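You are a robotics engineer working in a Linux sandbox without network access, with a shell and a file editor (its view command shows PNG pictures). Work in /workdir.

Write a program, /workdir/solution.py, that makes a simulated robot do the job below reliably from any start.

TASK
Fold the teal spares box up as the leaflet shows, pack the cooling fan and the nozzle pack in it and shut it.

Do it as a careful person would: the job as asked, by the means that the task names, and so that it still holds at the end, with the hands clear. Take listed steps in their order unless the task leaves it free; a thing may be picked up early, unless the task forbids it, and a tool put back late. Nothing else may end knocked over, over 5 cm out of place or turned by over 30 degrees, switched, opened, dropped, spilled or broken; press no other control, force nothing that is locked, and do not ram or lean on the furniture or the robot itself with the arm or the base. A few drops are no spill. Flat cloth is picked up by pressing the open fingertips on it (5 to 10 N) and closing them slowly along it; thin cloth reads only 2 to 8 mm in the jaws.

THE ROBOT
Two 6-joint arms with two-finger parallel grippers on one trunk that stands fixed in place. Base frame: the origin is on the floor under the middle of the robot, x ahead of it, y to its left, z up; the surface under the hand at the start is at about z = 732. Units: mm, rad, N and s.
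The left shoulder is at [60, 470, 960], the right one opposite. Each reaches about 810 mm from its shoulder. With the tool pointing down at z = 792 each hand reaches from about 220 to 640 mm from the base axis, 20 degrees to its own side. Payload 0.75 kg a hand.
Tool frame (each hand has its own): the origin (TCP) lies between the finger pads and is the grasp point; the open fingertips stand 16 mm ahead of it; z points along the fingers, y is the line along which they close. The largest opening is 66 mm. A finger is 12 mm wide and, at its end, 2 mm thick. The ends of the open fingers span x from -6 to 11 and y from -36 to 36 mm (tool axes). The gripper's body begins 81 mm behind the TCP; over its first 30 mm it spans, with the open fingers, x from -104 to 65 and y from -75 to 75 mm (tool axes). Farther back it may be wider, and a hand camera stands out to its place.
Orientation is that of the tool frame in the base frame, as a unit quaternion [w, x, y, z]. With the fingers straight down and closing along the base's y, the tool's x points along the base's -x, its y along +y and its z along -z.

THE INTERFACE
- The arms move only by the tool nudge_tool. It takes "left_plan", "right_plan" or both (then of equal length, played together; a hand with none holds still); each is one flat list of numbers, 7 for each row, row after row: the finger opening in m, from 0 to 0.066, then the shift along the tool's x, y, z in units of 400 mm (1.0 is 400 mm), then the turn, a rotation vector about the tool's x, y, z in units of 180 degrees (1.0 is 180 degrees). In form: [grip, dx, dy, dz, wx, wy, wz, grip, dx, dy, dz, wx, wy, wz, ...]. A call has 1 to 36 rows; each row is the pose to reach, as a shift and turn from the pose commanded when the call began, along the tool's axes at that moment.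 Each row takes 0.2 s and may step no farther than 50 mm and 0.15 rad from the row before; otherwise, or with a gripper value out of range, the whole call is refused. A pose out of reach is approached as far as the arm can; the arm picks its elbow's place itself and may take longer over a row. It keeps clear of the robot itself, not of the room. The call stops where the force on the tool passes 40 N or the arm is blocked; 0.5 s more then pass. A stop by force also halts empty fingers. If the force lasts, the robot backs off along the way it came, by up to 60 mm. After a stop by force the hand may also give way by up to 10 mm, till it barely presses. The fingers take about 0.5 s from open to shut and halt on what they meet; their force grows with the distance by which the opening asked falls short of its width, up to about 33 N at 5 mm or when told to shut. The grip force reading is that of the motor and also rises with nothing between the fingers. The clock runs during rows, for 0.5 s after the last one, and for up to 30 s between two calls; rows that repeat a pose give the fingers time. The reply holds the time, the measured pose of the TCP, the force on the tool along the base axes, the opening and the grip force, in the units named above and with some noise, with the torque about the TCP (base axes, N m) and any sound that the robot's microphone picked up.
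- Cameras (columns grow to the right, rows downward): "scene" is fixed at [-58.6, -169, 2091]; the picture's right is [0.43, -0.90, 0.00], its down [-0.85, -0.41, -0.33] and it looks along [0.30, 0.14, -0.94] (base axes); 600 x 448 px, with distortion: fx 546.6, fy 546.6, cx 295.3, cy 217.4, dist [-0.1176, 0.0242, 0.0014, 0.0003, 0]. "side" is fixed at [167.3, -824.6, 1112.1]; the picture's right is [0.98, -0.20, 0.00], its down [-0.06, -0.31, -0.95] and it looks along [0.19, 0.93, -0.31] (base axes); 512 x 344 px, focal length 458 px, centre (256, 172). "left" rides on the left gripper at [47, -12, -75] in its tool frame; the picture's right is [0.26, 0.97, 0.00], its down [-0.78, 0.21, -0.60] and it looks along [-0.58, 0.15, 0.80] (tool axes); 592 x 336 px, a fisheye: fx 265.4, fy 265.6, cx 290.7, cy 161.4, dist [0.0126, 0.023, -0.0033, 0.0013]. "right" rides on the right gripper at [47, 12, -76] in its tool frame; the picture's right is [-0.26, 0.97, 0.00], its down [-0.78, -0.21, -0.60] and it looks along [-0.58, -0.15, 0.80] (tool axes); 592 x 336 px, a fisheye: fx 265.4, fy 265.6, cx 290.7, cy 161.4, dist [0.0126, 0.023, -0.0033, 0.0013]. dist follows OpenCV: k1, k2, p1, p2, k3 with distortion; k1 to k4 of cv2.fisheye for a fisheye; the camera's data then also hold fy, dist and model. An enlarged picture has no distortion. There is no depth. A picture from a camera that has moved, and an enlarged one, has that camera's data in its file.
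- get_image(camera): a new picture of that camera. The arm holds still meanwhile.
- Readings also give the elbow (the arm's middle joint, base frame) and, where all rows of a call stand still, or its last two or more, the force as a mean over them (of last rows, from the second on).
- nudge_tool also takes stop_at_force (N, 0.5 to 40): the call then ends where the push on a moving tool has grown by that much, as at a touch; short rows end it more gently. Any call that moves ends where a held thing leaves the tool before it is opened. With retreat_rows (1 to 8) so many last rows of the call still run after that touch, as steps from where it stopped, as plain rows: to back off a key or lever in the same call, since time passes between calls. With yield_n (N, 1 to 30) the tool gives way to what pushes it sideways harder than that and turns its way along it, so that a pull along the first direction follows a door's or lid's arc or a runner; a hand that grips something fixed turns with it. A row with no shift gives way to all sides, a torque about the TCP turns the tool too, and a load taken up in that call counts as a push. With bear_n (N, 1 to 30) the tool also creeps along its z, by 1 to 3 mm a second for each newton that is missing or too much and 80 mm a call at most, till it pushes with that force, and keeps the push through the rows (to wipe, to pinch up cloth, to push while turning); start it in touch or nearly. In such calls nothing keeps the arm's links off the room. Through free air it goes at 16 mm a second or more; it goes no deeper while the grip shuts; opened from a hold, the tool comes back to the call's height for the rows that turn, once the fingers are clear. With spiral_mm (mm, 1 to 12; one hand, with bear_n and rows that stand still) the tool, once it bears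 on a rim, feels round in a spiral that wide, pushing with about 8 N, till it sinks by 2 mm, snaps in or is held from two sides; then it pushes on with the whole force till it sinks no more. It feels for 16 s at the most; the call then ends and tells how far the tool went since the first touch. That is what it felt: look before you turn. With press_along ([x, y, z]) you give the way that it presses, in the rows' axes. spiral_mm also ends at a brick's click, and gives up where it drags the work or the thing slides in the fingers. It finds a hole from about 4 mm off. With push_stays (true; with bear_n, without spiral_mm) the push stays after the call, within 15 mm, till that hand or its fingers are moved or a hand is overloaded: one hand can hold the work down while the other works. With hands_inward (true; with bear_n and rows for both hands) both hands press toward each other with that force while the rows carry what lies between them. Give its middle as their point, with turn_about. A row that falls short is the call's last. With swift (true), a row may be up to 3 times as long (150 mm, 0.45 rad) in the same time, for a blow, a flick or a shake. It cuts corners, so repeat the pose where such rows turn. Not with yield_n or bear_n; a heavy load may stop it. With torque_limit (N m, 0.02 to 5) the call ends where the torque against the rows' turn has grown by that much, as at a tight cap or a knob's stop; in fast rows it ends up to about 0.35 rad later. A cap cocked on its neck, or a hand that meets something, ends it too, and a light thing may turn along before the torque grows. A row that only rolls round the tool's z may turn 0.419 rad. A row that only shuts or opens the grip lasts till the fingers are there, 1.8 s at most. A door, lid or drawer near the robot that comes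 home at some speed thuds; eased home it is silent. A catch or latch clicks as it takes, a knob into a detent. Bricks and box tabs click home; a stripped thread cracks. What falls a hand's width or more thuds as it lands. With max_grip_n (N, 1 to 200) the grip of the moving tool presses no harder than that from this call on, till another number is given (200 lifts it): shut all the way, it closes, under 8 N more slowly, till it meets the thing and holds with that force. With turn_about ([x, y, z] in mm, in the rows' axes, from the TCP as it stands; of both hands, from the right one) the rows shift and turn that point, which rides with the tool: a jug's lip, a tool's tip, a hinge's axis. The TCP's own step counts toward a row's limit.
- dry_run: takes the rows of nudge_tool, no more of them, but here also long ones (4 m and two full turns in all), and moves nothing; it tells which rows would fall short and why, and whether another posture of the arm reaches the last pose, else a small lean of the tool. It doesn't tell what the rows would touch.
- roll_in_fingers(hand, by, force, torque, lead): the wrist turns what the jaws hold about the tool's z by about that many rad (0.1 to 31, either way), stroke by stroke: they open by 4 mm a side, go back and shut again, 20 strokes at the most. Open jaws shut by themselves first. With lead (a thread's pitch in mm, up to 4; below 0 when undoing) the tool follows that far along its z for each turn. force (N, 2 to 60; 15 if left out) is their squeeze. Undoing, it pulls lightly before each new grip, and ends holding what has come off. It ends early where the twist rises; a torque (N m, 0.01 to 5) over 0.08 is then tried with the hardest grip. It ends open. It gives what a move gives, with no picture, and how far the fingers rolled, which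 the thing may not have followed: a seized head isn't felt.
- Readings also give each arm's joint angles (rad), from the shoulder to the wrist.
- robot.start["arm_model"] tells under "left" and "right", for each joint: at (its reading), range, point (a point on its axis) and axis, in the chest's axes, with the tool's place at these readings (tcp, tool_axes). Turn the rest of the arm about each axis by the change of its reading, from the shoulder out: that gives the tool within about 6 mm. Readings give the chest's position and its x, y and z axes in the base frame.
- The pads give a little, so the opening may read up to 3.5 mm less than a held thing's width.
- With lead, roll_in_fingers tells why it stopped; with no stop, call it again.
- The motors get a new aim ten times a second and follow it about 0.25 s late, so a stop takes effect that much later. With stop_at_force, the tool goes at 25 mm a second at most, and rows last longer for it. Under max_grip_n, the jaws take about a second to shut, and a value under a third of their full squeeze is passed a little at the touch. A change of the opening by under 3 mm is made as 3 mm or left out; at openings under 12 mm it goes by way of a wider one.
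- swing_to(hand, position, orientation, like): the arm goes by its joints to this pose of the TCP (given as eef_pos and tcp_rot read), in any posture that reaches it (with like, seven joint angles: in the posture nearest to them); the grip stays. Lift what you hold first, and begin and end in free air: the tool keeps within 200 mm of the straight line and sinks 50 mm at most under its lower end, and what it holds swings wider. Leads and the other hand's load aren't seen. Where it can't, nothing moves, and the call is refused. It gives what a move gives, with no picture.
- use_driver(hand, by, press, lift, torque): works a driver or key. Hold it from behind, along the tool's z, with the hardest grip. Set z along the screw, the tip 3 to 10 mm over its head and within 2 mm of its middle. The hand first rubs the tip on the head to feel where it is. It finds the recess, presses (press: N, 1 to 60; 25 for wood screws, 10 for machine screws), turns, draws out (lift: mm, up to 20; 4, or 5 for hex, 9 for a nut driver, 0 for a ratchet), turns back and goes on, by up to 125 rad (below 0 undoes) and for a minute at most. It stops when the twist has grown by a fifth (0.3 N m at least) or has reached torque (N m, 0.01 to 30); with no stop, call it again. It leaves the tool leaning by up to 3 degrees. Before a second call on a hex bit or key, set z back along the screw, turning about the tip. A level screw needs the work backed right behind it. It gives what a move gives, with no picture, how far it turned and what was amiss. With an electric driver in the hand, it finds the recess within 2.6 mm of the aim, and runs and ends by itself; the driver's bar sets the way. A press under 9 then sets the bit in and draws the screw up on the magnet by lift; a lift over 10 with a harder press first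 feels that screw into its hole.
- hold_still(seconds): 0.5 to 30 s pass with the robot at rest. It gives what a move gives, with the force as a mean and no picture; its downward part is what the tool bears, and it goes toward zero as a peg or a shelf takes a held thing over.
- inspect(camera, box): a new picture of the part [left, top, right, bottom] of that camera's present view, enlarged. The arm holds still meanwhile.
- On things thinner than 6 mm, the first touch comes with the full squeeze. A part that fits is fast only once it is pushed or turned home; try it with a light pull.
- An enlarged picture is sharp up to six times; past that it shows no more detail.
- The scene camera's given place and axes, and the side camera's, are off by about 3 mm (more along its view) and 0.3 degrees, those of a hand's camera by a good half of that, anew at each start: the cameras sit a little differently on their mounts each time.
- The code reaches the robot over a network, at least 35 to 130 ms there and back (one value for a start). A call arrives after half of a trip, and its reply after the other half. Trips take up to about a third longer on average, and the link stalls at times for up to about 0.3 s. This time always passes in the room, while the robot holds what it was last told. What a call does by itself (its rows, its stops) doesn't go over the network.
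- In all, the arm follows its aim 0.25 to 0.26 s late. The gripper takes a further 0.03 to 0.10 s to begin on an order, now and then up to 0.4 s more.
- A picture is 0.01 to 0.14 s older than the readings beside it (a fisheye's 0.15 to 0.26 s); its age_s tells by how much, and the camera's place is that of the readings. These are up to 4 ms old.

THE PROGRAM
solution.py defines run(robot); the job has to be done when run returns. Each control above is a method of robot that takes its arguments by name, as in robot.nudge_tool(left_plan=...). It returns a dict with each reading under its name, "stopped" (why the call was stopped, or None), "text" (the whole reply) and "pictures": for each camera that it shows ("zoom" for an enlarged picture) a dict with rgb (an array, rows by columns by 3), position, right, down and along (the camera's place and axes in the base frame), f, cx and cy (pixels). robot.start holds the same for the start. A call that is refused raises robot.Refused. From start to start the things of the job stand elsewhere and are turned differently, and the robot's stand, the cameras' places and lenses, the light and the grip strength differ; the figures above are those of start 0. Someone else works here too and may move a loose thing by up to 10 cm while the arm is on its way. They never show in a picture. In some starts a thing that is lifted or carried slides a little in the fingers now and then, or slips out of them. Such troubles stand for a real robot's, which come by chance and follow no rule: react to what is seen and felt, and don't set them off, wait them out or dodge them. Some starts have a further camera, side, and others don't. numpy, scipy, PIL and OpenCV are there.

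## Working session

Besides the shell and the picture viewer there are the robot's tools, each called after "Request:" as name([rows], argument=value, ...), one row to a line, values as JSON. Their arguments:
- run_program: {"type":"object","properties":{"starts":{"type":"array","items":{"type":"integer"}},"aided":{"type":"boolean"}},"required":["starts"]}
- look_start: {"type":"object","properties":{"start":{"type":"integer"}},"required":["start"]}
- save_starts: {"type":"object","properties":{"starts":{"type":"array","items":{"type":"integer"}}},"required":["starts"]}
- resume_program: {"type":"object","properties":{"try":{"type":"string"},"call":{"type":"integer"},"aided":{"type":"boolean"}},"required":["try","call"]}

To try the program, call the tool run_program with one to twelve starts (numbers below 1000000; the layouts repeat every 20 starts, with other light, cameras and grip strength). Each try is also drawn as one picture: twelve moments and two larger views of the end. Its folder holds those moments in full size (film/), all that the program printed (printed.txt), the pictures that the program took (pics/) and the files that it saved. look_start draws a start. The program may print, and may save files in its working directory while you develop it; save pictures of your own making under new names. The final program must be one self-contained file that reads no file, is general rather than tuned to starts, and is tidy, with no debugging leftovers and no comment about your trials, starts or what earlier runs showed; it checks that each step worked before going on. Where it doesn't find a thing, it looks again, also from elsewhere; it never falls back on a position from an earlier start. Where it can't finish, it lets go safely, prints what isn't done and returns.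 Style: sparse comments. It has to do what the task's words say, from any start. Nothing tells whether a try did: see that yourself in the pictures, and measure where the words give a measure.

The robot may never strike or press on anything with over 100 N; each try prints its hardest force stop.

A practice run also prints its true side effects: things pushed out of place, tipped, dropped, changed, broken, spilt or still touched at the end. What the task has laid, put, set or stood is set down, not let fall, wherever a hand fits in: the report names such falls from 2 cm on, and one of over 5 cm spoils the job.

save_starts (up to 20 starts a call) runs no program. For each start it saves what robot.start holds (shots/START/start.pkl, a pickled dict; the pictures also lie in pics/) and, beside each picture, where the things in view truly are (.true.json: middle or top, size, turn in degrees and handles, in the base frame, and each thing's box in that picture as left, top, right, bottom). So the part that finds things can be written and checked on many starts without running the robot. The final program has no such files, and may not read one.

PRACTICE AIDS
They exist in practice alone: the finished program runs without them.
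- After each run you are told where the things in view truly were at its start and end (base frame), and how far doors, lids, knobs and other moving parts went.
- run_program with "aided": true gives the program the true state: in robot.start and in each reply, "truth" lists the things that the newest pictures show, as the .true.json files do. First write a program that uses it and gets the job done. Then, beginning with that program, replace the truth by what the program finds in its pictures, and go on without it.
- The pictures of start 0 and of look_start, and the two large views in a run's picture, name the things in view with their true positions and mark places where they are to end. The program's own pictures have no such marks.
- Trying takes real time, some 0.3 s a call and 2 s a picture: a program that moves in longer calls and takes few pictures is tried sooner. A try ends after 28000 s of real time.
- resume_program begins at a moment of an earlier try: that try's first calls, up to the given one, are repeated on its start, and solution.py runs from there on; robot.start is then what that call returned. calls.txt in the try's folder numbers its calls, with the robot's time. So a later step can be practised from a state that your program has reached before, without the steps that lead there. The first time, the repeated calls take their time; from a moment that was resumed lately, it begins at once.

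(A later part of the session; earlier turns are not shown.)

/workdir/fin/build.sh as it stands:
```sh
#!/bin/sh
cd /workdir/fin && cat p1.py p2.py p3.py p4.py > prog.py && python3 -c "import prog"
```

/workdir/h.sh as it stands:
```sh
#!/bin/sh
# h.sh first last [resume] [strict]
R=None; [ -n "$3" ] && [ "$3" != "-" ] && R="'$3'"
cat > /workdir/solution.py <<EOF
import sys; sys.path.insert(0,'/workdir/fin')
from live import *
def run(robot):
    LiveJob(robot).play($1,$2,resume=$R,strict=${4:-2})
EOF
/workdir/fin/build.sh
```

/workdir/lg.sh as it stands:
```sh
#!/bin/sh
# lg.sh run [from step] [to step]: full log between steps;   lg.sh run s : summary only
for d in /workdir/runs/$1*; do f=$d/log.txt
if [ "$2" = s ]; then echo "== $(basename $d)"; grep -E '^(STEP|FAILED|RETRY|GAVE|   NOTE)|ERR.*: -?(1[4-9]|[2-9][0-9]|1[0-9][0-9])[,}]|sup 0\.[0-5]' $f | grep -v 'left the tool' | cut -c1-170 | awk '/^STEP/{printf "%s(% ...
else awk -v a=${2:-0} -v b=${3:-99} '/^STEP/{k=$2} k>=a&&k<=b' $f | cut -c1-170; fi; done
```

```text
truly, at the start (base frame, mm): teal spares box middle [469.0, 98.0, 733.0], turned 166.0 degrees; cooling fan middle [530.0, 335.0, 742.0], turned -164.0 degrees; teal spares box inside top [469.0, 96.0, 735.0], turned 166.0 degrees; nozzle pack middle [487.0, -253.0, 741.0], turned -101.0 degrees; teal spares box right front ear middle [382.0, 219.0, 733.0], turned to -0.0 degrees (shut 90.0, open 0.0); teal spares box inner wall middle [506.0, 251.0, 733.0], turned to -0.0 degrees (shut 90.0, open 0.0); teal spares box wall top middle [499.0, 222.0, 733.0], turned to -0.0 degrees (shut 90.0, open 0.0); teal spares box front wall middle [492.0, 193.0, 733.0], turned to -0.0 degrees (shut 90.0, open 0.0); teal spares box right side middle [359.0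, 124.0, 733.0], turned to -0.0 degrees (shut 90.0, open 0.0); teal spares box right lid wing middle [324.0, -67.0, 733.0], turned to 0.0 degrees (shut 90.0, open 0.0); teal spares box right back ear middle [336.0, 29.0, 733.0], turned to 0.0 degrees (shut 90.0, open 0.0); teal spares box lid middle [424.0, -88.0, 733.0], turned to -0.0 degrees (shut 90.0, open 0.0); teal spares box left front ear middle [602.0, 166.0, 733.0], turned to -0.0 degrees (shut 90.0, open 0.0); teal spares box lid flap middle [404.0, -174.0, 733.0], turned to 0.0 degrees (shut 90.0, open 0.0); teal spares box back wall middle [446.0, 2.0, 733.0], turned to -0.0 degrees (shut 90.0, open 0.0); teal spares box left side middle [579.0, 71.0, 733.0], turned to -0.0 degrees (shut 90.0, open 0.0)
truly, at the end (base frame, mm): teal spares box middle [399.0, 9.0, 733.0], turned -176.0 degrees; cooling fan middle [422.0, 17.0, 745.0], turned -90.0 degrees; teal spares box inside top [399.0, 7.0, 735.0], turned -176.0 degrees; nozzle pack middle [362.0, -9.0, 744.0], turned 180.0 degrees; teal spares box right front ear middle [337.0, 73.0, 760.0], turned to 89.6 degrees (shut 90.0, open 0.0); teal spares box right back ear middle [347.0, -62.0, 760.0], turned to 91.3 degrees (shut 90.0, open 0.0); teal spares box right side middle [313.0, 3.0, 760.0], turned to 89.5 degrees (shut 90.0, open 0.0); teal spares box right lid wing middle [319.0, -1.0, 766.0], turned to 94.0 degrees (shut 90.0, open 0.0); teal spares box wall top middle [394.0, 78.0, 787.0], turned to 85.5 degrees (shut 90.0, open 0.0); teal spares box front wall middle [394.0, 81.0, 760.0], turned to 89.5 degrees (shut 90.0, open 0.0); teal spares box inner wall middle [394.0, 74.0, 761.0], turned to 93.7 degrees (shut 90.0, open 0.0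); teal spares box lid flap middle [395.0, 69.0, 764.0], turned to 87.4 degrees (shut 90.0, open 0.0); teal spares box back wall middle [404.0, -63.0, 760.0], turned to 87.8 degrees (shut 90.0, open 0.0); teal spares box lid middle [400.0, 2.0, 786.0], turned to 92.4 degrees (shut 90.0, open 0.0); stepper driver middle [390.0, -455.0, 752.0], turned -90.0 degrees
truly, parts that move: teal spares box right front ear turns from 90 (shut) to 0 (open) degrees: -0 at the start, -10.5 to 162.6 on the way, 89.6 at the end; teal spares box inner wall turns from 90 (shut) to 0 (open) degrees: -0 at the start, -0 to 114.8 on the way, 93.7 at the end; teal spares box wall top turns from 90 (shut) to 0 (open) degrees: -0 at the start, -0 to 88 on the way, 85.5 at the end; teal spares box front wall turns from 90 (shut) to 0 (open) degrees: -0 at the start, -0.1 to 91.2 on the way, 89.5 at the end; teal spares box right side turns from 90 (shut) to 0 (open) degrees: -0 at the start, -0 to 139.7 on the way, 89.5 at the end; teal spares box right lid wing turns from 90 (shut) to 0 (open) degrees: 0 at the start, 0 to 158.8 on the way, 94 at the end; teal spares box right back ear turns from 90 (shut) to 0 (open) degrees: 0 at the start, -10.5 to 161.7 on the way, 91.3 at the end; teal spares box lid turns from 90 (shut) to 0 (open) degrees: -0 at the start, -1 to 92.4 on the way, 92.4 at the end
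Could not make room for the blank beside the nozzle pack: the nozzle pack is not in the grip.
Could not pack the nozzle pack: the nozzle pack is not in the grip.
The box is folded, packed and shut.

start 229: the program ran to its end; ended at 832 s after 403 calls; force stops 0; side effects: none; picture: runs/081_start229/film.png
truly, at the start (base frame, mm): teal spares box middle [472.0, 101.0, 733.0], turned 141.0 degrees; cooling fan middle [464.0, 339.0, 742.0], turned 86.0 degrees; teal spares box inside top [471.0, 100.0, 735.0], turned 141.0 degrees; nozzle pack middle [543.0, -303.0, 741.0], turned -29.0 degrees; teal spares box right front ear middle [445.0, 248.0, 733.0], turned to -0.0 degrees (shut 90.0, open 0.0); teal spares box right side middle [384.0, 172.0, 733.0], turned to -0.0 degrees (shut 90.0, open 0.0); teal spares box front wall middle [534.0, 178.0, 733.0], turned to -0.0 degrees (shut 90.0, open 0.0); teal spares box wall top middle [552.0, 201.0, 733.0], turned to -0.0 degrees (shut 90.0, open 0.0); teal spares box inner wall middle [571.0, 224.0, 733.0], turned to -0.0 degrees (shut 90.0, open 0.0); teal spares box lid flap middle [296.0, -116.0, 733.0], turned to 0.0 degrees (shut 90.0, open 0.0); teal spares box lid middle [352.0, -48.0, 733.0], turned to -0.0 degrees (shut 90.0, open 0.0); teal spares box left lid wing middle [429.0, -114.0, 733.0], turned to 0.0 degrees (shut 90.0, open 0.0); teal spares box right back ear middle [323.0, 96.0, 733.0], turned to 0.0 degrees (shut 90.0, open 0.0); teal spares box right lid wing middle [270.0, 14.0, 733.0], turned to 0.0 degrees (shut 90.0, open 0.0); teal spares box back wall middle [410.0, 25.0, 733.0], turned to -0.0 degrees (shut 90.0, open 0.0); teal spares box left front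 ear middle [621.0, 106.0, 733.0], turned to -0.0 degrees (shut 90.0, open 0.0)
truly, at the end (base frame, mm): teal spares box middle [401.0, 14.0, 733.0], turned -177.0 degrees; cooling fan middle [423.0, 23.0, 745.0], turned 92.0 degrees; teal spares box inside top [401.0, 12.0, 735.0], turned -177.0 degrees; nozzle pack middle [361.0, -5.0, 744.0], turned 0.0 degrees; teal spares box right front ear middle [340.0, 79.0, 760.0], turned to 89.6 degrees (shut 90.0, open 0.0); teal spares box right back ear middle [348.0, -58.0, 760.0], turned to 90.3 degrees (shut 90.0, open 0.0); teal spares box right side middle [315.0, 9.0, 760.0], turned to 89.6 degrees (shut 90.0, open 0.0); teal spares box right lid wing middle [320.0, 5.0, 765.0], turned to 92.3 degrees (shut 90.0, open 0.0); teal spares box wall top middle [397.0, 82.0, 787.0], turned to 87.2 degrees (shut 90.0, open 0.0); teal spares box front wall middle [397.0, 85.0, 760.0], turned to 89.5 degrees (shut 90.0, open 0.0); teal spares box inner wall middle [397.0, 78.0, 761.0], turned to 92.0 degrees (shut 90.0, open 0.0); teal spares box lid flap middle [398.0, 74.0, 761.0], turned to 86.0 degrees (shut 90.0, open 0.0); teal spares box back wall middle [405.0, -59.0, 760.0], turned to 87.8 degrees (shut 90.0, open 0.0); teal spares box lid middle [402.0, 7.0, 785.0], turned to 93.8 degrees (shut 90.0, open 0.0)
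truly, parts that move: teal spares box right front ear turns from 90 (shut) to 0 (open) degrees: -0 at the start, -14.8 to 163.4 on the way, 89.6 at the end; teal spares box right side turns from 90 (shut) to 0 (open) degrees: -0 at the start, -0.1 to 141.8 on the way, 89.6 at the end; teal spares box front wall turns from 90 (shut) to 0 (open) degrees: -0 at the start, -0.1 to 91.2 on the way, 89.5 at the end; teal spares box wall top turns from 90 (shut) to 0 (open) degrees: -0 at the start, -0 to 88.9 on the way, 87.2 at the end; teal spares box inner wall turns from 90 (shut) to 0 (open) degrees: -0 at the start, -0 to 113.4 on the way, 92 at the end; teal spares box lid flap turns from 90 (shut) to 0 (open) degrees: 0 at the start, -9.9 to 132.4 on the way, 86 at the end; teal spares box lid turns from 90 (shut) to 0 (open) degrees: -0 at the start, -1 to 93.8 on the way, 93.8 at the end; teal spares box left lid wing turns from 90 (shut) to 0 (open) degrees: 0 at the start, 0 to 158.8 on the way, 94.1 at the end
The box is folded, packed and shut.
```

```bash
cd /workdir; ls runs/081_start221; ls runs/081_start221/pics | head -5; ls runs/081_start221/film; sed -n 75,135p runs/081_start221/calls.txt | cut -c1-160
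```

```text
calls.txt
film
film.png
pics
printed.txt
solution.py
000_left.json
000_left.png
000_right.json
000_right.png
000_scene.json
00_0s.png
01_44s.png
02_60s.png
03_103s.png
04_168s.png
05_236s.png
06_349s.png
07_462s.png
08_575s.png
09_715s.png
10_809s.png
11_946s.png
75 120.0 s nudge_tool
76 121.8 s swing_to
77 124.2 s nudge_tool
78 125.8 s swing_to
79 126.0 s inspect
80 129.3 s nudge_tool
81 129.5 s inspect
82 132.6 s nudge_tool
83 132.8 s inspect
84 136.7 s nudge_tool
85 138.5 s nudge_tool
86 139.8 s nudge_tool
87 141.0 s nudge_tool
88 142.2 s nudge_tool
89 143.8 s nudge_tool
90 144.0 s inspect
91 145.7 s nudge_tool
92 146.9 s nudge_tool
93 150.4 s nudge_tool
94 159.0 s hold_still
95 160.9 s nudge_tool
96 164.1 s nudge_tool
97 166.0 s swing_to
98 168.2 s nudge_tool
99 170.2 s swing_to
100 170.3 s inspect
101 174.2 s nudge_tool
102 174.3 s inspect
103 177.3 s nudge_tool
104 177.5 s inspect
105 180.2 s nudge_tool
106 182.1 s nudge_tool
107 183.3 s nudge_tool
108 184.5 s nudge_tool
109 185.8 s nudge_tool
110 187.2 s nudge_tool
111 187.4 s inspect
112 188.9 s nudge_tool
113 190.1 s nudge_tool
114 191.4 s nudge_tool
115 192.6 s nudge_tool
116 194.0 s nudge_tool
117 194.2 s inspect
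118 195.9 s nudge_tool
119 197.2 s nudge_tool
120 199.7 s nudge_tool
121 201.8 s swing_to
122 204.2 s nudge_tool
123 205.9 s swing_to
124 206.0 s inspect
125 209.9 s nudge_tool
126 210.1 s inspect
127 212.8 s nudge_tool
128 214.4 s nudge_tool
129 215.7 s nudge_tool
130 218.1 s nudge_tool
131 220.0 s swing_to
132 222.4 s nudge_tool
133 224.1 s swing_to
134 224.2 s inspect
135 227.8 s nudge_tool
```

View /workdir/runs/081_start221/film.png

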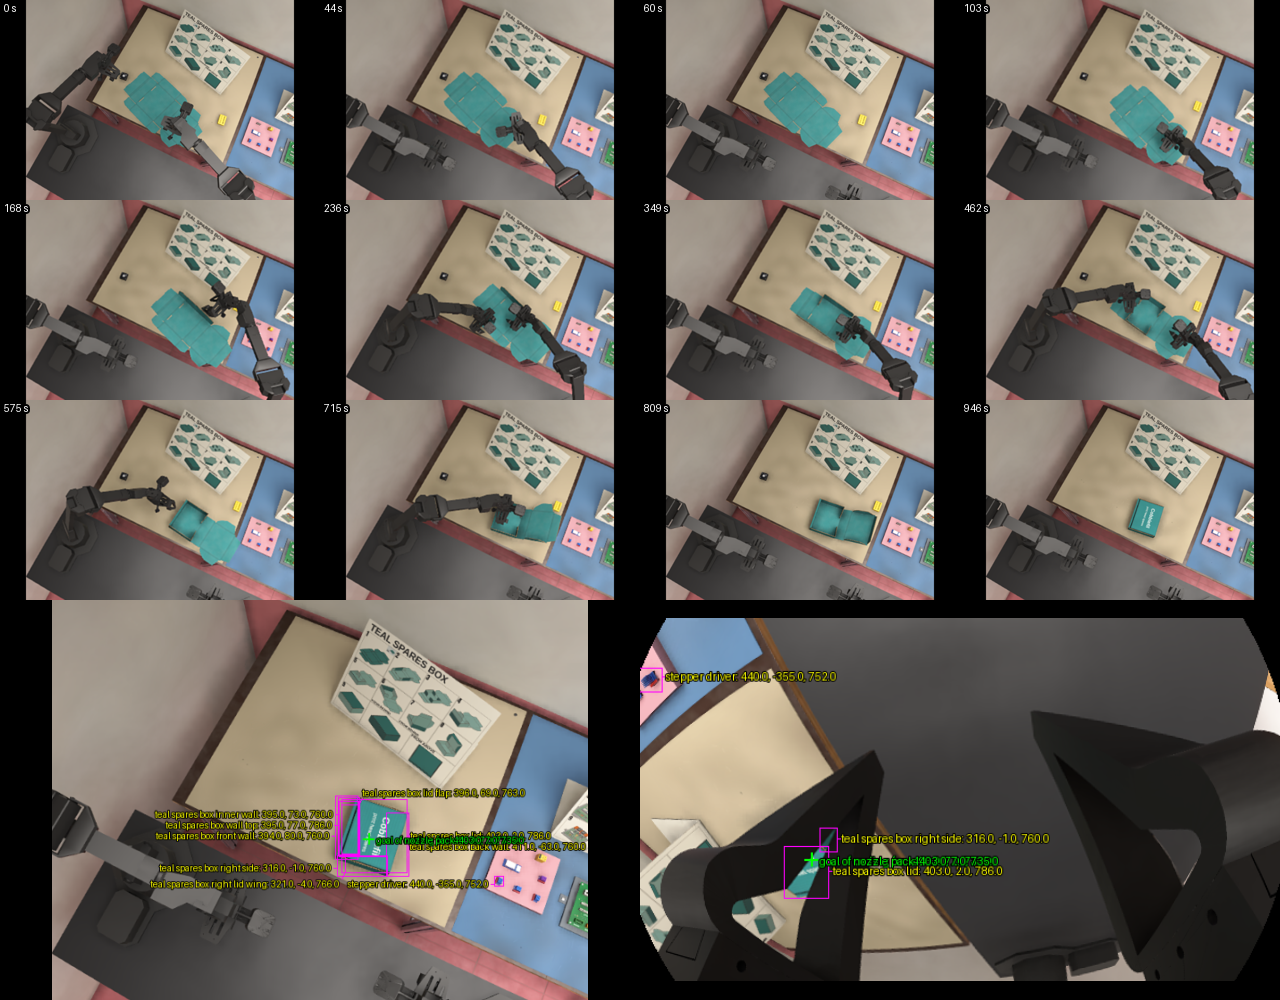

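```bash
cd /workdir; cp solution.py tmp/solution_081.py; ./h.sh 0 3 - 5
```

```text
(no output)
```

Request:
run_program(starts=[221], aided=true)

```text
start 221: the program ran to its end; ended at 233 s after 131 calls; force stops 0; side effects: none; picture: runs/082_start221/film.png
truly, at the start (base frame, mm): teal spares box middle [420.0, 202.0, 733.0], turned 160.0 degrees; cooling fan middle [477.0, 435.0, 742.0], turned 96.0 degrees; teal spares box inside top [420.0, 200.0, 735.0], turned 160.0 degrees; nozzle pack middle [483.0, -178.0, 741.0], turned -175.0 degrees; teal spares box right lid wing middle [258.0, 54.0, 733.0], turned to 0.0 degrees (shut 90.0, open 0.0); teal spares box lid middle [355.0, 22.0, 733.0], turned to -0.0 degrees (shut 90.0, open 0.0); teal spares box lid flap middle [325.0, -61.0, 733.0], turned to 0.0 degrees (shut 90.0, open 0.0); teal spares box right back ear middle [281.0, 149.0, 733.0], turned to 0.0 degrees (shut 90.0, open 0.0); teal spares box back wall middle [387.0, 109.0, 733.0], turned to -0.0 degrees (shut 90.0, open 0.0); teal spares box left lid wing middle [450.0, -16.0, 733.0], turned to 0.0 degrees (shut 90.0, open 0.0); teal spares box right front ear middle [347.0, 332.0, 733.0], turned to -0.0 degrees (shut 90.0, open 0.0); teal spares box inner wall middle [474.0, 350.0, 733.0], turned to -0.0 degrees (shut 90.0, open 0.0); teal spares box wall top middle [464.0, 322.0, 733.0], turned to -0.0 degrees (shut 90.0, open 0.0); teal spares box left back ear middle [493.0, 72.0, 733.0], turned to 0.0 degrees (shut 90.0, open 0.0); teal spares box front wall middle [454.0, 294.0, 733.0], turned to -0.0 degrees (shut 90.0, open 0.0); teal spares box right side middle [314.0, 240.0, 733.0], turned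 to -0.0 degrees (shut 90.0, open 0.0)
truly, at the end (base frame, mm): teal spares box middle [409.0, 21.0, 733.0], turned 159.0 degrees; cooling fan middle [477.0, 435.0, 742.0], turned 96.0 degrees; teal spares box inside top [409.0, 19.0, 735.0], turned 159.0 degrees; nozzle pack middle [595.0, -228.0, 741.0], turned -176.0 degrees; teal spares box right lid wing middle [244.0, -124.0, 734.0], turned to 0.3 degrees (shut 90.0, open 0.0); teal spares box lid flap middle [309.0, -240.0, 734.0], turned to 0.4 degrees (shut 90.0, open 0.0); teal spares box right back ear middle [290.0, -38.0, 760.0], turned to -0.5 degrees (shut 90.0, open 0.0); teal spares box lid middle [341.0, -158.0, 734.0], turned to -0.0 degrees (shut 90.0, open 0.0); teal spares box right front ear middle [360.0, 144.0, 760.0], turned to -0.5 degrees (shut 90.0, open 0.0); teal spares box right side middle [325.0, 53.0, 760.0], turned to 82.5 degrees (shut 90.0, open 0.0); teal spares box back wall middle [374.0, -71.0, 734.0], turned to 0.0 degrees (shut 90.0, open 0.0); teal spares box left lid wing middle [435.0, -198.0, 734.0], turned to 0.4 degrees (shut 90.0, open 0.0); stepper driver middle [440.0, -355.0, 752.0], turned -90.0 degrees
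truly, parts that move: teal spares box right lid wing turns from 90 (shut) to 0 (open) degrees: 0 at the start, 0 to 0.3 on the way, 0.3 at the end; teal spares box lid turns from 90 (shut) to 0 (open) degrees: -0 at the start, -0.2 to 0.1 on the way, -0 at the end; teal spares box lid flap turns from 90 (shut) to 0 (open) degrees: 0 at the start, 0 to 0.4 on the way, 0.4 at the end; teal spares box right back ear turns from 90 (shut) to 0 (open) degrees: 0 at the start, -10.6 to 0.1 on the way, -0.5 at the end; teal spares box back wall turns from 90 (shut) to 0 (open) degrees: -0 at the start, -0.1 to 0.2 on the way, 0 at the end; teal spares box left lid wing turns from 90 (shut) to 0 (open) degrees: 0 at the start, 0 to 0.5 on the way, 0.4 at the end; teal spares box right front ear turns from 90 (shut) to 0 (open) degrees: -0 at the start, -10.6 to 0.1 on the way, -0.5 at the end; teal spares box inner wall turns from 90 (shut) to 0 (open) degrees: -0 at the start, -0 to 0.1 on the way, 0 at the end
done up to 3 real 337
```

```bash
cd /workdir; grep CAL runs/082*/log.txt; ./lg.sh 082 2 3 | tail -75
```

```text
CAL left [ 1.6 -0.1  0.2 -4.  -2.  -2.2] [ 2.5  0.7 -0.5 -0.   0.1  0. ]
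CAL right [ 0.8  0.5 -0.7 -2.1 -1.4  0.3] [-1.4 -0.8  3.6  0.1 -0.1  0. ]
STEP 2 fold up the far side call 57 real 120
   58 drag:948 [420.4 201.8 160.1]   F* e[1,0,-2] f[3,1,1] w20 B* e[-1,2,-2] f[2,6,0] w19
LOOK 59 bring:990/drag:949 [425.3 203.  160.1] sup 0.85 moved 0.4 cpu 0.1 {} ERR [5.  1.2 0.1] {}
   60 drag:951 [420.4 201.6 160.1]   F* e[1,-1,0] f[-1,1,18] w20 B* e[-1,2,-1] f[0,-5,8] w19
   61 drag:953 [409.   34.2 157.8]   F* e[3,-1,0] f[4,-5,8] w20 B* e[1,4,0] f[-2,-4,1] w19
   62 drag:955 [409.1  33.9 157.7]   F* e[1,0,1] f[0,0,-3] w20 B* e[-1,-1,2] f[0,1,-2] w19
   63 clear:778 [409.1  33.9 157.7]   F* e[1,-2,-1] f[-1,1,-2] w20 B e[0,-2,4] f[0,0,-1] w19
   65 clear:778 [409.1  33.9 157.8]   B* e[-1,2,1] f[0,0,-4] w19
LOOK 69 fold_side:1018/bring:992 [414.6  35.5 157.8] sup 0.86 moved 174.3 cpu 0.4 {} ERR [5.6 1.5 0.1] {}
   70 drag:948 [409.1  33.9 157.7]   F* e[1,0,-1] f[4,-1,1] w20 B* e[0,1,-1] f[1,4,0] w19
LOOK 71 bring:990/drag:949 [414.5  35.2 157.8] sup 0.87 moved 0.5 cpu 0.1 {} ERR [5.3 1.3 0. ] {}
   72 drag:951 [409.1  33.7 157.8]   F* e[1,-2,0] f[-2,1,12] w20 B* e[0,2,0] f[-1,0,11] w19
   73 drag:953 [397.6  16.5 161.9]   F* e[5,0,0] f[-5,-1,0] w20 B* e[0,5,-1] f[-1,-4,3] w19
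   74 drag:955 [398.   16.5 161.9]   F* e[-1,1,3] f[0,0,-2] w20 B* e[-1,-2,3] f[-1,-1,-2] w19
   75 clear:778 [397.9  16.5 161.9]   F* e[-1,0,-1] f[-1,1,-3] w20 B e[-1,-3,3] f[0,-1,-2] w19
   77 clear:778 [397.8  16.6 162. ]   B* e[-3,0,2] f[0,1,-2] w19
LOOK 79 fold_side:1018/bring:992 [403.4  18.  162. ] sup 0.85 moved 32.7 cpu 0.1 {} ERR [5.4 1.6 0.1] {}
   80 press:927 [398.   16.5 161.9]   F* e[0,1,-2] f[4,-1,2] w60
LOOK 81 press:928/confirm:918 [403.3  18.2 162. ] sup 0.90 moved 0.1 cpu 0.1 {} ERR [5.3 1.7 0.1] {}
   82 press:929 [397.9  16.6 162. ]   F* e[1,-3,0] f[-7,5,19] w60
LOOK 83 fold_side:1019/press:932 [403.3  18.2 162. ] sup 0.90 moved 0.1 cpu 0.1 {} ERR [5.3 1.6 0.1] {}
   84 fold_side:1043 [397.6  17.1 161.9]   F e[1,-3,0] f[-5,6,18] w60 B* e[1,1,1] f[5,5,2] w66
   85 fold_side:1045 [397.6  17.2 161.9]   F e[1,-3,1] f[-6,5,19] w60 B* e[0,3,-2] f[-1,1,5] w66
   86 fold_side:1046 [397.6  17.2 161.9]   F e[1,-3,1] f[-3,3,21] w60 B* e[1,2,0] f[-8,-7,-3] w66
   87 fold_side:1050 [397.5  17.2 161.9]   F* e[1,-3,1] f[9,-2,21] w60 B* e[1,3,-1] f[-16,-5,4] w66
   88 fold_side:1053 [395.5  15.6 160.6]  fs=28 F e[1,-3,1] f[11,-4,23] w61 B* e[0,8,-5] f[-14,-4,-2] w66
   89 fold_side:1055 [395.5  15.7 160.6]  fs=9 F* e[2,-2,1] f[-3,3,18] w60 B* e[0,1,2] f[3,5,2] w66
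LOOK 90 carry_out:1542/fold_side:1056 [401.2  17.4 160.7] sup 0.90 moved 9.5 cpu 0.1 {} ERR [5.7 1.7 0.1] {'fs': -9}
   91 fold_side:1059 [395.5  15.7 160.6]   F e[3,-3,0] f[-2,1,18] w60 B* e[1,2,-1] f[3,5,3] w66
   92 fold_side:1061 [395.4  15.9 160.5]  fs=11 F e[2,-2,0] f[-1,1,21] w60 B* e[2,1,2] f[-11,-6,-2] w66
   93 fold_side:1062 [393.8  15.2 159.7]  fs=136 ffe=-3 fbe=-3 F e[4,-2,0] f[-2,3,19] w60 B* e[-1,0,3] f[-2,1,7] w66
   95 fold_side:1064 [393.7  15.4 159.7]  fs=82 ffe=0 fbe=0 F e[4,-2,0] f[-2,2,19] w60 B* e[-1,1,0] f[4,5,2] w66
   96 clear:778 [394.6  14.8 159.6]   F* e[0,-1,-1] f[-1,1,-4] w60 B e[0,1,1] f[2,3,1] w66
   98 clear:778 [394.5  14.8 159.6]   B* e[-2,1,-1] f[0,0,-3] w66
LOOK 100 carry_out:1545/take_stock:841 [400.1  16.3 159.7] sup 0.87 moved 6.3 cpu 0.6 {'fs': 83} ERR [5.5 1.5 0.1] {}
STEP 3 fold up the near side call 100 real 253
   101 drag:948 [394.6  14.8 159.6]   F* e[0,1,-2] f[4,-1,1] w20 B* e[2,1,-5] f[2,3,2] w20
LOOK 102 bring:990/drag:949 [400.1  16.3 159.7] sup 0.88 moved 0.1 cpu 0.1 {} ERR [5.5 1.5 0.1] {}
   103 drag:951 [394.9  15.  159.6]   F* e[2,-1,0] f[-1,1,8] w20 B* e[1,4,-1] f[2,2,15] w20
   104 drag:953 [404.9  20.5 159.6]   F* e[-2,-3,0] f[6,0,9] w20 B* e[0,3,-1] f[5,8,15] w20
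   105 drag:955 [405.2  21.  159.6]   F* e[-1,-1,1] f[-2,-1,-3] w20 B* e[-1,0,1] f[0,-1,-3] w20
   106 clear:778 [405.2  21.  159.6]   F* e[-2,-2,-1] f[1,-1,-2] w20 B e[-1,0,2] f[0,-1,-5] w20
   108 clear:778 [405.1  21.  159.6]   B* e[-1,2,1] f[0,0,-4] w20
LOOK 110 fold_side:1018/bring:992 [410.9  22.6 159.7] sup 0.87 moved 12.5 cpu 0.1 {} ERR [5.8 1.5 0. ] {}
   111 press:927 [405.2  21.  159.6]   B* e[0,3,-2] f[2,5,2] w60
LOOK 112 press:928/confirm:918 [410.7  22.5 159.6] sup 0.84 moved 0.6 cpu 0.1 {} ERR [5.6 1.4 0. ] {}
   113 press:929 [405.2  21.1 159.6]   B* e[2,4,0] f[-2,-4,17] w60
LOOK 114 fold_side:1019/press:932 [410.7  22.6 159.6] sup 0.83 moved 0.2 cpu 0.1 {} ERR [5.6 1.5 0. ] {}
   115 fold_side:1043 [405.2  21.1 159.6]   F* e[-1,-4,-2] f[4,-2,1] w66 B e[1,4,0] f[-3,-2,18] w60
   116 fold_side:1045 [405.2  21.1 159.6]   F* e[1,-3,0] f[8,-9,14] w66 B e[1,4,0] f[-2,-2,17] w60
   117 fold_side:1046 [405.2  21.1 159.6]   F* e[0,-3,0] f[7,-4,8] w66 B e[1,4,0] f[-1,-2,17] w60
   118 fold_side:1050 [406.9  19.8 159.2]   F* e[-3,-2,0] f[15,-2,-1] w66 B* e[1,5,-1] f[-8,-3,17] w60
   119 fold_side:1053 [407.7  18.9 159.4]  ns=24 F* e[1,0,-7] f[19,-4,3] w66 B e[-1,6,-1] f[-8,-3,17] w60
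   120 fold_side:1055 [407.8  18.8 159.3]  ns=6 F* e[1,-2,-1] f[-4,1,-2] w66 B* e[-1,5,0] f[1,6,22] w60
LOOK 121 carry_out:1542/fold_side:1056 [413.5  20.1 159.3] sup 0.86 moved 4.9 cpu 0.1 {} ERR [5.7 1.3 0. ] {'ns': -6}
   122 fold_side:1059 [407.9  18.9 159.3]   F* e[-1,0,0] f[3,-5,6] w66 B e[-1,5,-1] f[1,6,20] w60
   123 fold_side:1061 [407.9  18.9 159.3]   F* e[0,0,-1] f[15,-6,11] w66 B e[-2,5,-1] f[0,6,19] w60
   124 fold_side:1062 [409.   19.  158.9]  ns=138 nfe=-6 nbe=-6 F* e[1,-1,2] f[9,-3,6] w66 B e[-2,4,0] f[0,3,16] w60
   126 fold_side:1064 [409.1  18.9 158.9]  ns=82 nfe=0 nbe=0 F* e[1,0,1] f[-5,1,-4] w66 B e[-2,5,0] f[0,4,19] w60
   127 clear:778 [409.1  19.  158.9]   F* e[1,-2,0] f[-1,-1,-3] w66 B e[-2,5,0] f[0,4,18] w60
   129 clear:778 [409.4  20.5 159. ]   B* e[1,1,0] f[1,0,-2] w60
LOOK 131 carry_out:1545/take_stock:841 [414.8  22.1 159. ] sup 0.77 moved 2.9 cpu 0.7 {'ns': 83} ERR [5.5 1.5 0.1] {}
```

```bash
cd /workdir; sed -n 36,75p runs/081_start228/calls.txt | tr '\n' ';'; echo; sed -n 365,410p runs/081_start228/calls.txt | tr '\n' ';'; ls runs/081_start228/pics | grep png | tr '\n' ' '; cat mont.py
```

```text
36 52.7 s get_image;37 52.9 s get_image;38 53.9 s inspect;39 54.5 s inspect;40 54.6 s get_image;41 55.8 s inspect;42 56.5 s get_image;43 60.9 s nudge_tool;44 61.0 s get_image;45 64.3 s nudge_tool;46 66.6 s nudge_tool;47 68.8 s nudge_tool;48 70.8 s swing_to;49 70.9 s inspect;50 71.1 s get_image;51 72.3 s inspect;52 73.0 s get_image;53 77.0 s nudge_tool;54 77.1 s get_image;55 80.3 s nudge_tool;56 82.8 s nudge_tool;57 84.0 s nudge_tool;58 88.8 s nudge_tool;59 90.8 s nudge_tool;60 92.6 s nudge_tool;61 94.2 s nudge_tool;62 95.8 s nudge_tool;63 97.9 s swing_to;64 98.0 s get_image;65 99.1 s inspect;66 99.8 s inspect;67 103.3 s nudge_tool;68 103.4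 s inspect;69 106.1 s nudge_tool;70 109.1 s nudge_tool;71 110.3 s nudge_tool;72 112.7 s nudge_tool;73 114.5 s swing_to;74 116.9 s nudge_tool;75 118.4 s swing_to;
365 759.3 s inspect;366 764.2 s nudge_tool;367 764.3 s get_image;368 767.6 s nudge_tool;369 770.0 s nudge_tool;370 771.5 s nudge_tool;371 775.6 s nudge_tool;372 777.6 s nudge_tool;373 779.4 s nudge_tool;374 781.0 s nudge_tool;375 782.6 s nudge_tool;376 785.0 s swing_to;377 785.1 s inspect;378 785.3 s inspect;379 786.0 s inspect;380 786.2 s get_image;381 787.4 s inspect;382 792.0 s nudge_tool;383 792.1 s get_image;384 796.1 s nudge_tool;385 798.8 s nudge_tool;386 801.1 s nudge_tool;387 801.9 s nudge_tool;388 802.7 s swing_to;389 803.9 s nudge_tool;390 806.1 s swing_to;391 806.2 s inspect;392 806.4 s get_image;393 807.6 s inspect;394 812.3 s nudge_tool;395 812.3 s get_image;396 816.4 s nudge_tool;397 818.8 s nudge_tool;398 821.0 s nudge_tool;399 825.4 s nudge_tool;400 827.4 s nudge_tool;401 829.1 s nudge_tool;402 830.7 s nudge_tool;403 832.3 s nudge_tool;404 834.6 s swing_to;405 834.7 s inspect;406 834.9 s inspect;407 835.8 s inspect;408 836.0 s inspect;409 836.2 s inspect;410 836.9 s inspect;000_left.png 000_right.png 000_scene.png 000_side.png 003_scene.png 004_zoom.png 006_left.png 009_left.png 011_left.png 014_left.png 016_left.png 019_left.png 022_zoom.png 025_right.png 027_right.png 030_right.png 032_right.png 035_right.png 037_right.png 041_zoom.png 042_zoom.png 044_scene.png 045_scene.png 046_zoom.png 047_zoom.png 048_scene.png 049_zoom.png 050_scene.png 052_right.png 059_zoom.png 060_scene.png 061_zoom.png 062_scene.png 064_right.png 077_scene.png 078_zoom.png 079_zoom.png 082_zoom.png 092_zoom.png 093_scene.png 094_zoom.png 096_zoom.png 106_zoom.png 109_zoom.png 111_zoom.png 119_zoom.png 132_zoom.png 134_zoom.png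 143_zoom.png 146_zoom.png 148_zoom.png 156_zoom.png 167_zoom.png 170_zoom.png 179_zoom.png 181_zoom.png 190_zoom.png 192_zoom.png 194_zoom.png 207_zoom.png 209_zoom.png 211_zoom.png 224_zoom.png 226_zoom.png 228_zoom.png 241_zoom.png 243_zoom.png 245_zoom.png 258_zoom.png 260_zoom.png 281_zoom.png 284_zoom.png 288_zoom.png 300_zoom.png 315_zoom.png 317_zoom.png 324_zoom.png 326_zoom.png 328_zoom.png 333_zoom.png 335_zoom.png 350_zoom.png 352_zoom.png 354_zoom.png 373_zoom.png 375_zoom.png 377_zoom.png 395_zoom.png 397_zoom.png 399_zoom.png 411_zoom.png 412_scene.png 413_zoom.png 415_left.png 425_zoom.png 426_zoom.png 427_zoom.png 428_scene.png 429_zoom.png 431_right.png 439_zoom.png 440_scene.png 441_zoom.png 443_right.png 453_zoom.png 454_zoom.png 455_zoom.png 456_zoom.png 457_zoom.png 458_zoom.png 459_zoom.png 460_zoom.png 462_zoom.png 464_zoom.png 471_zoom.png 482_zoom.png 483_zoom.png 485_zoom.png 487_zoom.png 492_zoom.png 493_zoom.png import sys
from PIL import Image, ImageDraw
def mont(files,cols,out,scale=1.0):
    ims=[Image.open(f).convert('RGB') for f in files]
    w=max(i.size[0] for i in ims); h=max(i.size[1] for i in ims)
    M=Image.new('RGB',(w*cols,h*((len(ims)+cols-1)//cols)))
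    for j,i in enumerate(ims):
        d=ImageDraw.Draw(i); d.text((3,3),files[j].split('/')[-1][:-4],fill=(255,255,0),stroke_width=1,stroke_fill=(0,0,0))
        M.paste(i,(w*(j%cols),h*(j//cols)))
    if scale!=1: M=M.resize((int(M.size[0]*scale),int(M.size[1]*scale)),Image.LANCZOS)
    M.save(out)
if __name__=='__main__':
    mont(sys.argv[4:],int(sys.argv[2]),sys.argv[1],float(sys.argv[3]))
```

```bash
cd /workdir/runs/081_start228/pics; python /workdir/mont.py /workdir/tmp/m.png 4 0.62 049_zoom.png 052_right.png 061_zoom.png 064_right.png 429_zoom.png 431_right.png 441_zoom.png 443_right.png
```

```text
(no output)
```

View /workdir/tmp/m.png

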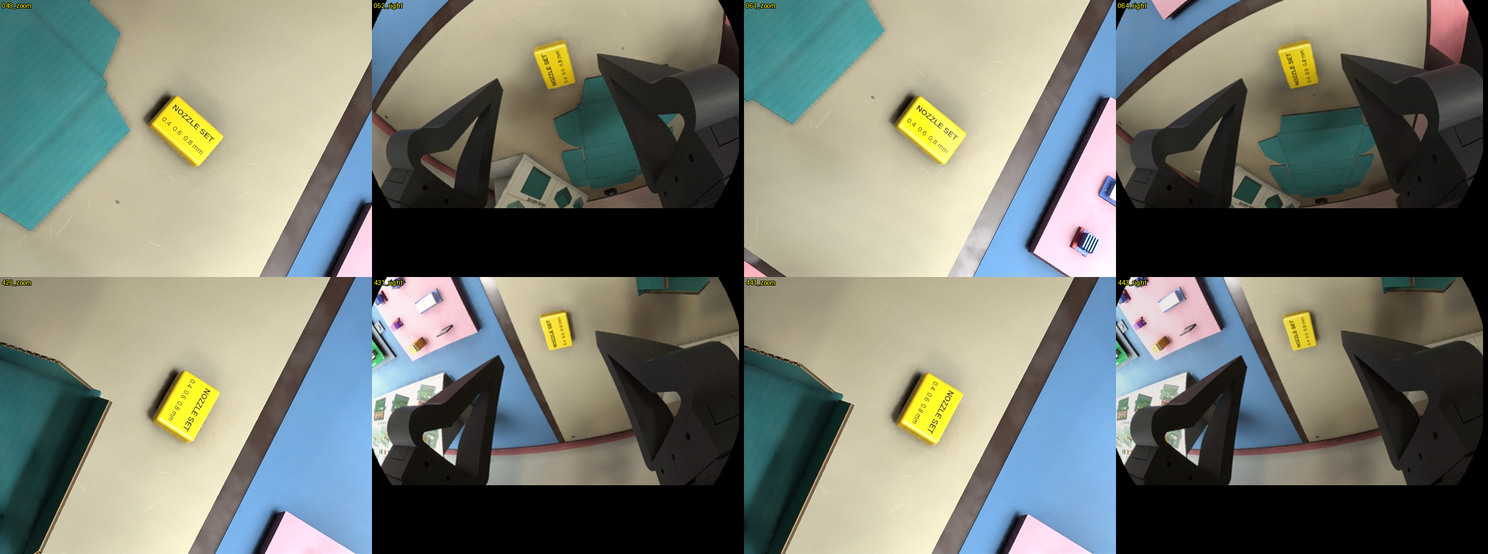

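```bash
cd /workdir; cp tmp/solution_081.py solution.py; cmp solution.py fin/prog.py
```

```text
(no output)
```

Request:
run_program(starts=[230,231,232,233,234,235,236,237,238,239], aided=false)

```text
start 230: the program ran to its end; ended at 926 s after 431 calls; force stops 0; side effects: none; picture: runs/083_start230/film.png
truly, at the start (base frame, mm): teal spares box middle [396.0, 102.0, 733.0], turned -172.0 degrees; cooling fan middle [367.0, 375.0, 742.0], turned -71.0 degrees; teal spares box inside top [396.0, 101.0, 735.0], turned -172.0 degrees; nozzle pack middle [433.0, -303.0, 741.0], turned 179.0 degrees; teal spares box front wall middle [382.0, 200.0, 733.0], turned to -0.0 degrees (shut 90.0, open 0.0); teal spares box wall top middle [378.0, 229.0, 733.0], turned to -0.0 degrees (shut 90.0, open 0.0); teal spares box inner wall middle [374.0, 258.0, 733.0], turned to -0.0 degrees (shut 90.0, open 0.0); teal spares box right front ear middle [270.0, 183.0, 733.0], turned to -0.0 degrees (shut 90.0, open 0.0); teal spares box right lid wing middle [323.0, -105.0, 733.0], turned to 0.0 degrees (shut 90.0, open 0.0); teal spares box lid middle [424.0, -87.0, 733.0], turned to -0.0 degrees (shut 90.0, open 0.0); teal spares box left front ear middle [494.0, 215.0, 733.0], turned to -0.0 degrees (shut 90.0, open 0.0); teal spares box right back ear middle [298.0, -11.0, 733.0], turned to 0.0 degrees (shut 90.0, open 0.0); teal spares box right side middle [284.0, 86.0, 733.0], turned to -0.0 degrees (shut 90.0, open 0.0); teal spares box back wall middle [410.0, 5.0, 733.0], turned to -0.0 degrees (shut 90.0, open 0.0); teal spares box lid flap middle [436.0, -175.0, 733.0], turned to 0.0 degrees (shut 90.0, open 0.0); teal spares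 box left side middle [508.0, 118.0, 733.0], turned to -0.0 degrees (shut 90.0, open 0.0)
truly, at the end (base frame, mm): teal spares box middle [403.0, 9.0, 733.0], turned -177.0 degrees; cooling fan middle [420.0, 19.0, 745.0], turned 0.0 degrees; teal spares box inside top [403.0, 8.0, 735.0], turned -177.0 degrees; nozzle pack middle [366.0, -8.0, 744.0], turned 180.0 degrees; teal spares box right front ear middle [342.0, 74.0, 760.0], turned to 89.6 degrees (shut 90.0, open 0.0); teal spares box right back ear middle [350.0, -61.0, 760.0], turned to 91.7 degrees (shut 90.0, open 0.0); teal spares box right side middle [316.0, 4.0, 760.0], turned to 89.4 degrees (shut 90.0, open 0.0); teal spares box right lid wing middle [323.0, 1.0, 766.0], turned to 93.4 degrees (shut 90.0, open 0.0); teal spares box wall top middle [399.0, 78.0, 787.0], turned to 86.9 degrees (shut 90.0, open 0.0); teal spares box front wall middle [399.0, 81.0, 760.0], turned to 89.5 degrees (shut 90.0, open 0.0); teal spares box inner wall middle [399.0, 74.0, 761.0], turned to 92.3 degrees (shut 90.0, open 0.0); teal spares box lid flap middle [399.0, 69.0, 764.0], turned to 87.4 degrees (shut 90.0, open 0.0); teal spares box back wall middle [407.0, -63.0, 760.0], turned to 87.9 degrees (shut 90.0, open 0.0); teal spares box lid middle [403.0, 2.0, 786.0], turned to 92.3 degrees (shut 90.0, open 0.0)
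truly, parts that move: teal spares box front wall turns from 90 (shut) to 0 (open) degrees: -0 at the start, -0.1 to 91.2 on the way, 89.5 at the end; teal spares box wall top turns from 90 (shut) to 0 (open) degrees: -0 at the start, -0 to 88.8 on the way, 86.9 at the end; teal spares box inner wall turns from 90 (shut) to 0 (open) degrees: -0 at the start, -0 to 115.1 on the way, 92.3 at the end; teal spares box right front ear turns from 90 (shut) to 0 (open) degrees: -0 at the start, -14.6 to 163.4 on the way, 89.6 at the end; teal spares box right lid wing turns from 90 (shut) to 0 (open) degrees: 0 at the start, -0.3 to 157.5 on the way, 93.4 at the end; teal spares box lid turns from 90 (shut) to 0 (open) degrees: -0 at the start, -1.1 to 92.3 on the way, 92.3 at the end; teal spares box left front ear turns from 90 (shut) to 0 (open) degrees: -0 at the start, -10.2 to 162 on the way, 89.6 at the end; teal spares box right back ear turns from 90 (shut) to 0 (open) degrees: 0 at the start, -14.6 to 160.7 on the way, 91.7 at the end
Could not fold the far wing: the far wing is at 56 degrees.
The box is folded, packed and shut.

start 231: the program ran to its end; ended at 906 s after 443 calls; force stops 0; side effects: none; picture: runs/083_start231/film.png
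truly, at the start (base frame, mm): teal spares box middle [477.0, 160.0, 733.0], turned -175.0 degrees; cooling fan middle [462.0, 442.0, 742.0], turned 92.0 degrees; teal spares box inside top [478.0, 158.0, 735.0], turned -175.0 degrees; nozzle pack middle [366.0, -181.0, 741.0], turned 151.0 degrees; teal spares box right lid wing middle [391.0, -42.0, 733.0], turned to 0.0 degrees (shut 90.0, open 0.0); teal spares box right front ear middle [357.0, 248.0, 733.0], turned to -0.0 degrees (shut 90.0, open 0.0); teal spares box inner wall middle [465.0, 317.0, 733.0], turned to -0.0 degrees (shut 90.0, open 0.0); teal spares box wall top middle [467.0, 288.0, 733.0], turned to -0.0 degrees (shut 90.0, open 0.0); teal spares box front wall middle [470.0, 258.0, 733.0], turned to -0.0 degrees (shut 90.0, open 0.0); teal spares box right back ear middle [373.0, 54.0, 733.0], turned to 0.0 degrees (shut 90.0, open 0.0); teal spares box right side middle [365.0, 151.0, 733.0], turned to -0.0 degrees (shut 90.0, open 0.0); teal spares box lid middle [493.0, -31.0, 733.0], turned to -0.0 degrees (shut 90.0, open 0.0); teal spares box lid flap middle [500.0, -119.0, 733.0], turned to 0.0 degrees (shut 90.0, open 0.0); teal spares box left front ear middle [582.0, 266.0, 733.0], turned to -0.0 degrees (shut 90.0, open 0.0); teal spares box back wall middle [485.0, 62.0, 733.0], turned to -0.0 degrees (shut 90.0, open 0.0); teal spares box left side middle [590.0, 169.0, 733.0], turned to -0.0 degrees (shut 90.0, open 0.0)
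truly, at the end (base frame, mm): teal spares box middle [404.0, 21.0, 733.0], turned -175.0 degrees; cooling fan middle [427.0, 32.0, 745.0], turned 92.0 degrees; teal spares box inside top [404.0, 19.0, 735.0], turned -175.0 degrees; nozzle pack middle [366.0, 3.0, 744.0], turned -178.0 degrees; teal spares box right front ear middle [341.0, 84.0, 760.0], turned to 89.6 degrees (shut 90.0, open 0.0); teal spares box right side middle [317.0, 14.0, 760.0], turned to 89.3 degrees (shut 90.0, open 0.0); teal spares box right back ear middle [352.0, -52.0, 760.0], turned to 90.3 degrees (shut 90.0, open 0.0); teal spares box right lid wing middle [324.0, 10.0, 766.0], turned to 93.7 degrees (shut 90.0, open 0.0); teal spares box wall top middle [398.0, 89.0, 787.0], turned to 87.6 degrees (shut 90.0, open 0.0); teal spares box front wall middle [398.0, 93.0, 760.0], turned to 89.5 degrees (shut 90.0, open 0.0); teal spares box inner wall middle [399.0, 85.0, 761.0], turned to 91.6 degrees (shut 90.0, open 0.0); teal spares box lid flap middle [399.0, 81.0, 764.0], turned to 87.2 degrees (shut 90.0, open 0.0); stepper driver middle [390.0, -405.0, 752.0], turned -90.0 degrees; teal spares box back wall middle [410.0, -51.0, 760.0], turned to 87.7 degrees (shut 90.0, open 0.0); teal spares box lid middle [405.0, 14.0, 786.0], turned to 92.6 degrees (shut 90.0, open 0.0); stepper driver middle [390.0, -460.0, 752.0], turned 0.0 degrees
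truly, parts that move: teal spares box right lid wing turns from 90 (shut) to 0 (open) degrees: 0 at the start, -0.1 to 158.1 on the way, 93.7 at the end; teal spares box right front ear turns from 90 (shut) to 0 (open) degrees: -0 at the start, -7.9 to 160.5 on the way, 89.6 at the end; teal spares box inner wall turns from 90 (shut) to 0 (open) degrees: -0 at the start, -0 to 115.6 on the way, 91.6 at the end; teal spares box wall top turns from 90 (shut) to 0 (open) degrees: -0 at the start, -0 to 89.7 on the way, 87.6 at the end; teal spares box front wall turns from 90 (shut) to 0 (open) degrees: -0 at the start, -0.1 to 91.3 on the way, 89.5 at the end; teal spares box right back ear turns from 90 (shut) to 0 (open) degrees: 0 at the start, -7.9 to 161.2 on the way, 90.3 at the end; teal spares box right side turns from 90 (shut) to 0 (open) degrees: -0 at the start, -0 to 138.5 on the way, 89.3 at the end; teal spares box lid turns from 90 (shut) to 0 (open) degrees: -0 at the start, -0.9 to 92.6 on the way, 92.6 at the end
Could not fold up the near side: the finger was stopped short of the card, the near side is at -1 degrees.
The box is folded, packed and shut.

start 232: the program ran to its end; ended at 818 s after 399 calls; force stops 0; side effects: none; picture: runs/083_start232/film.png
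truly, at the start (base frame, mm): teal spares box middle [383.0, 12.0, 733.0], turned 166.0 degrees; cooling fan middle [305.0, 316.0, 742.0], turned -106.0 degrees; teal spares box inside top [382.0, 11.0, 735.0], turned 166.0 degrees; nozzle pack middle [529.0, -315.0, 741.0], turned -128.0 degrees; teal spares box right front ear middle [297.0, 135.0, 733.0], turned to -0.0 degrees (shut 90.0, open 0.0); teal spares box front wall middle [407.0, 108.0, 733.0], turned to -0.0 degrees (shut 90.0, open 0.0); teal spares box wall top middle [414.0, 137.0, 733.0], turned to -0.0 degrees (shut 90.0, open 0.0); teal spares box inner wall middle [421.0, 165.0, 733.0], turned to -0.0 degrees (shut 90.0, open 0.0); teal spares box right side middle [273.0, 40.0, 733.0], turned to -0.0 degrees (shut 90.0, open 0.0); teal spares box lid middle [336.0, -173.0, 733.0], turned to -0.0 degrees (shut 90.0, open 0.0); teal spares box back wall middle [358.0, -83.0, 733.0], turned to -0.0 degrees (shut 90.0, open 0.0); teal spares box right lid wing middle [236.0, -151.0, 733.0], turned to 0.0 degrees (shut 90.0, open 0.0); teal spares box left front ear middle [516.0, 79.0, 733.0], turned to -0.0 degrees (shut 90.0, open 0.0); teal spares box right back ear middle [249.0, -54.0, 733.0], turned to 0.0 degrees (shut 90.0, open 0.0); teal spares box lid flap middle [314.0, -259.0, 733.0], turned to 0.0 degrees (shut 90.0, open 0.0); teal spares box left lid wing middle [434.0, -201.0, 733.0], turned to 0.0 degrees (shut 90.0, open 0.0)
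truly, at the end (base frame, mm): teal spares box middle [402.0, 12.0, 733.0], turned -176.0 degrees; cooling fan middle [426.0, 19.0, 745.0], turned -90.0 degrees; teal spares box inside top [402.0, 10.0, 735.0], turned -176.0 degrees; nozzle pack middle [363.0, -8.0, 744.0], turned -178.0 degrees; teal spares box right front ear middle [340.0, 77.0, 760.0], turned to 89.6 degrees (shut 90.0, open 0.0); teal spares box right side middle [315.0, 7.0, 760.0], turned to 89.3 degrees (shut 90.0, open 0.0); teal spares box right back ear middle [349.0, -58.0, 760.0], turned to 92.6 degrees (shut 90.0, open 0.0); teal spares box right lid wing middle [321.0, 3.0, 766.0], turned to 92.9 degrees (shut 90.0, open 0.0); teal spares box wall top middle [398.0, 80.0, 787.0], turned to 87.1 degrees (shut 90.0, open 0.0); teal spares box front wall middle [397.0, 84.0, 760.0], turned to 89.5 degrees (shut 90.0, open 0.0); teal spares box inner wall middle [398.0, 76.0, 761.0], turned to 92.1 degrees (shut 90.0, open 0.0); teal spares box lid flap middle [398.0, 72.0, 764.0], turned to 87.6 degrees (shut 90.0, open 0.0); teal spares box back wall middle [406.0, -61.0, 760.0], turned to 88.0 degrees (shut 90.0, open 0.0); teal spares box lid middle [402.0, 5.0, 786.0], turned to 92.1 degrees (shut 90.0, open 0.0); stepper driver middle [390.0, -455.0, 752.0], turned -90.0 degrees
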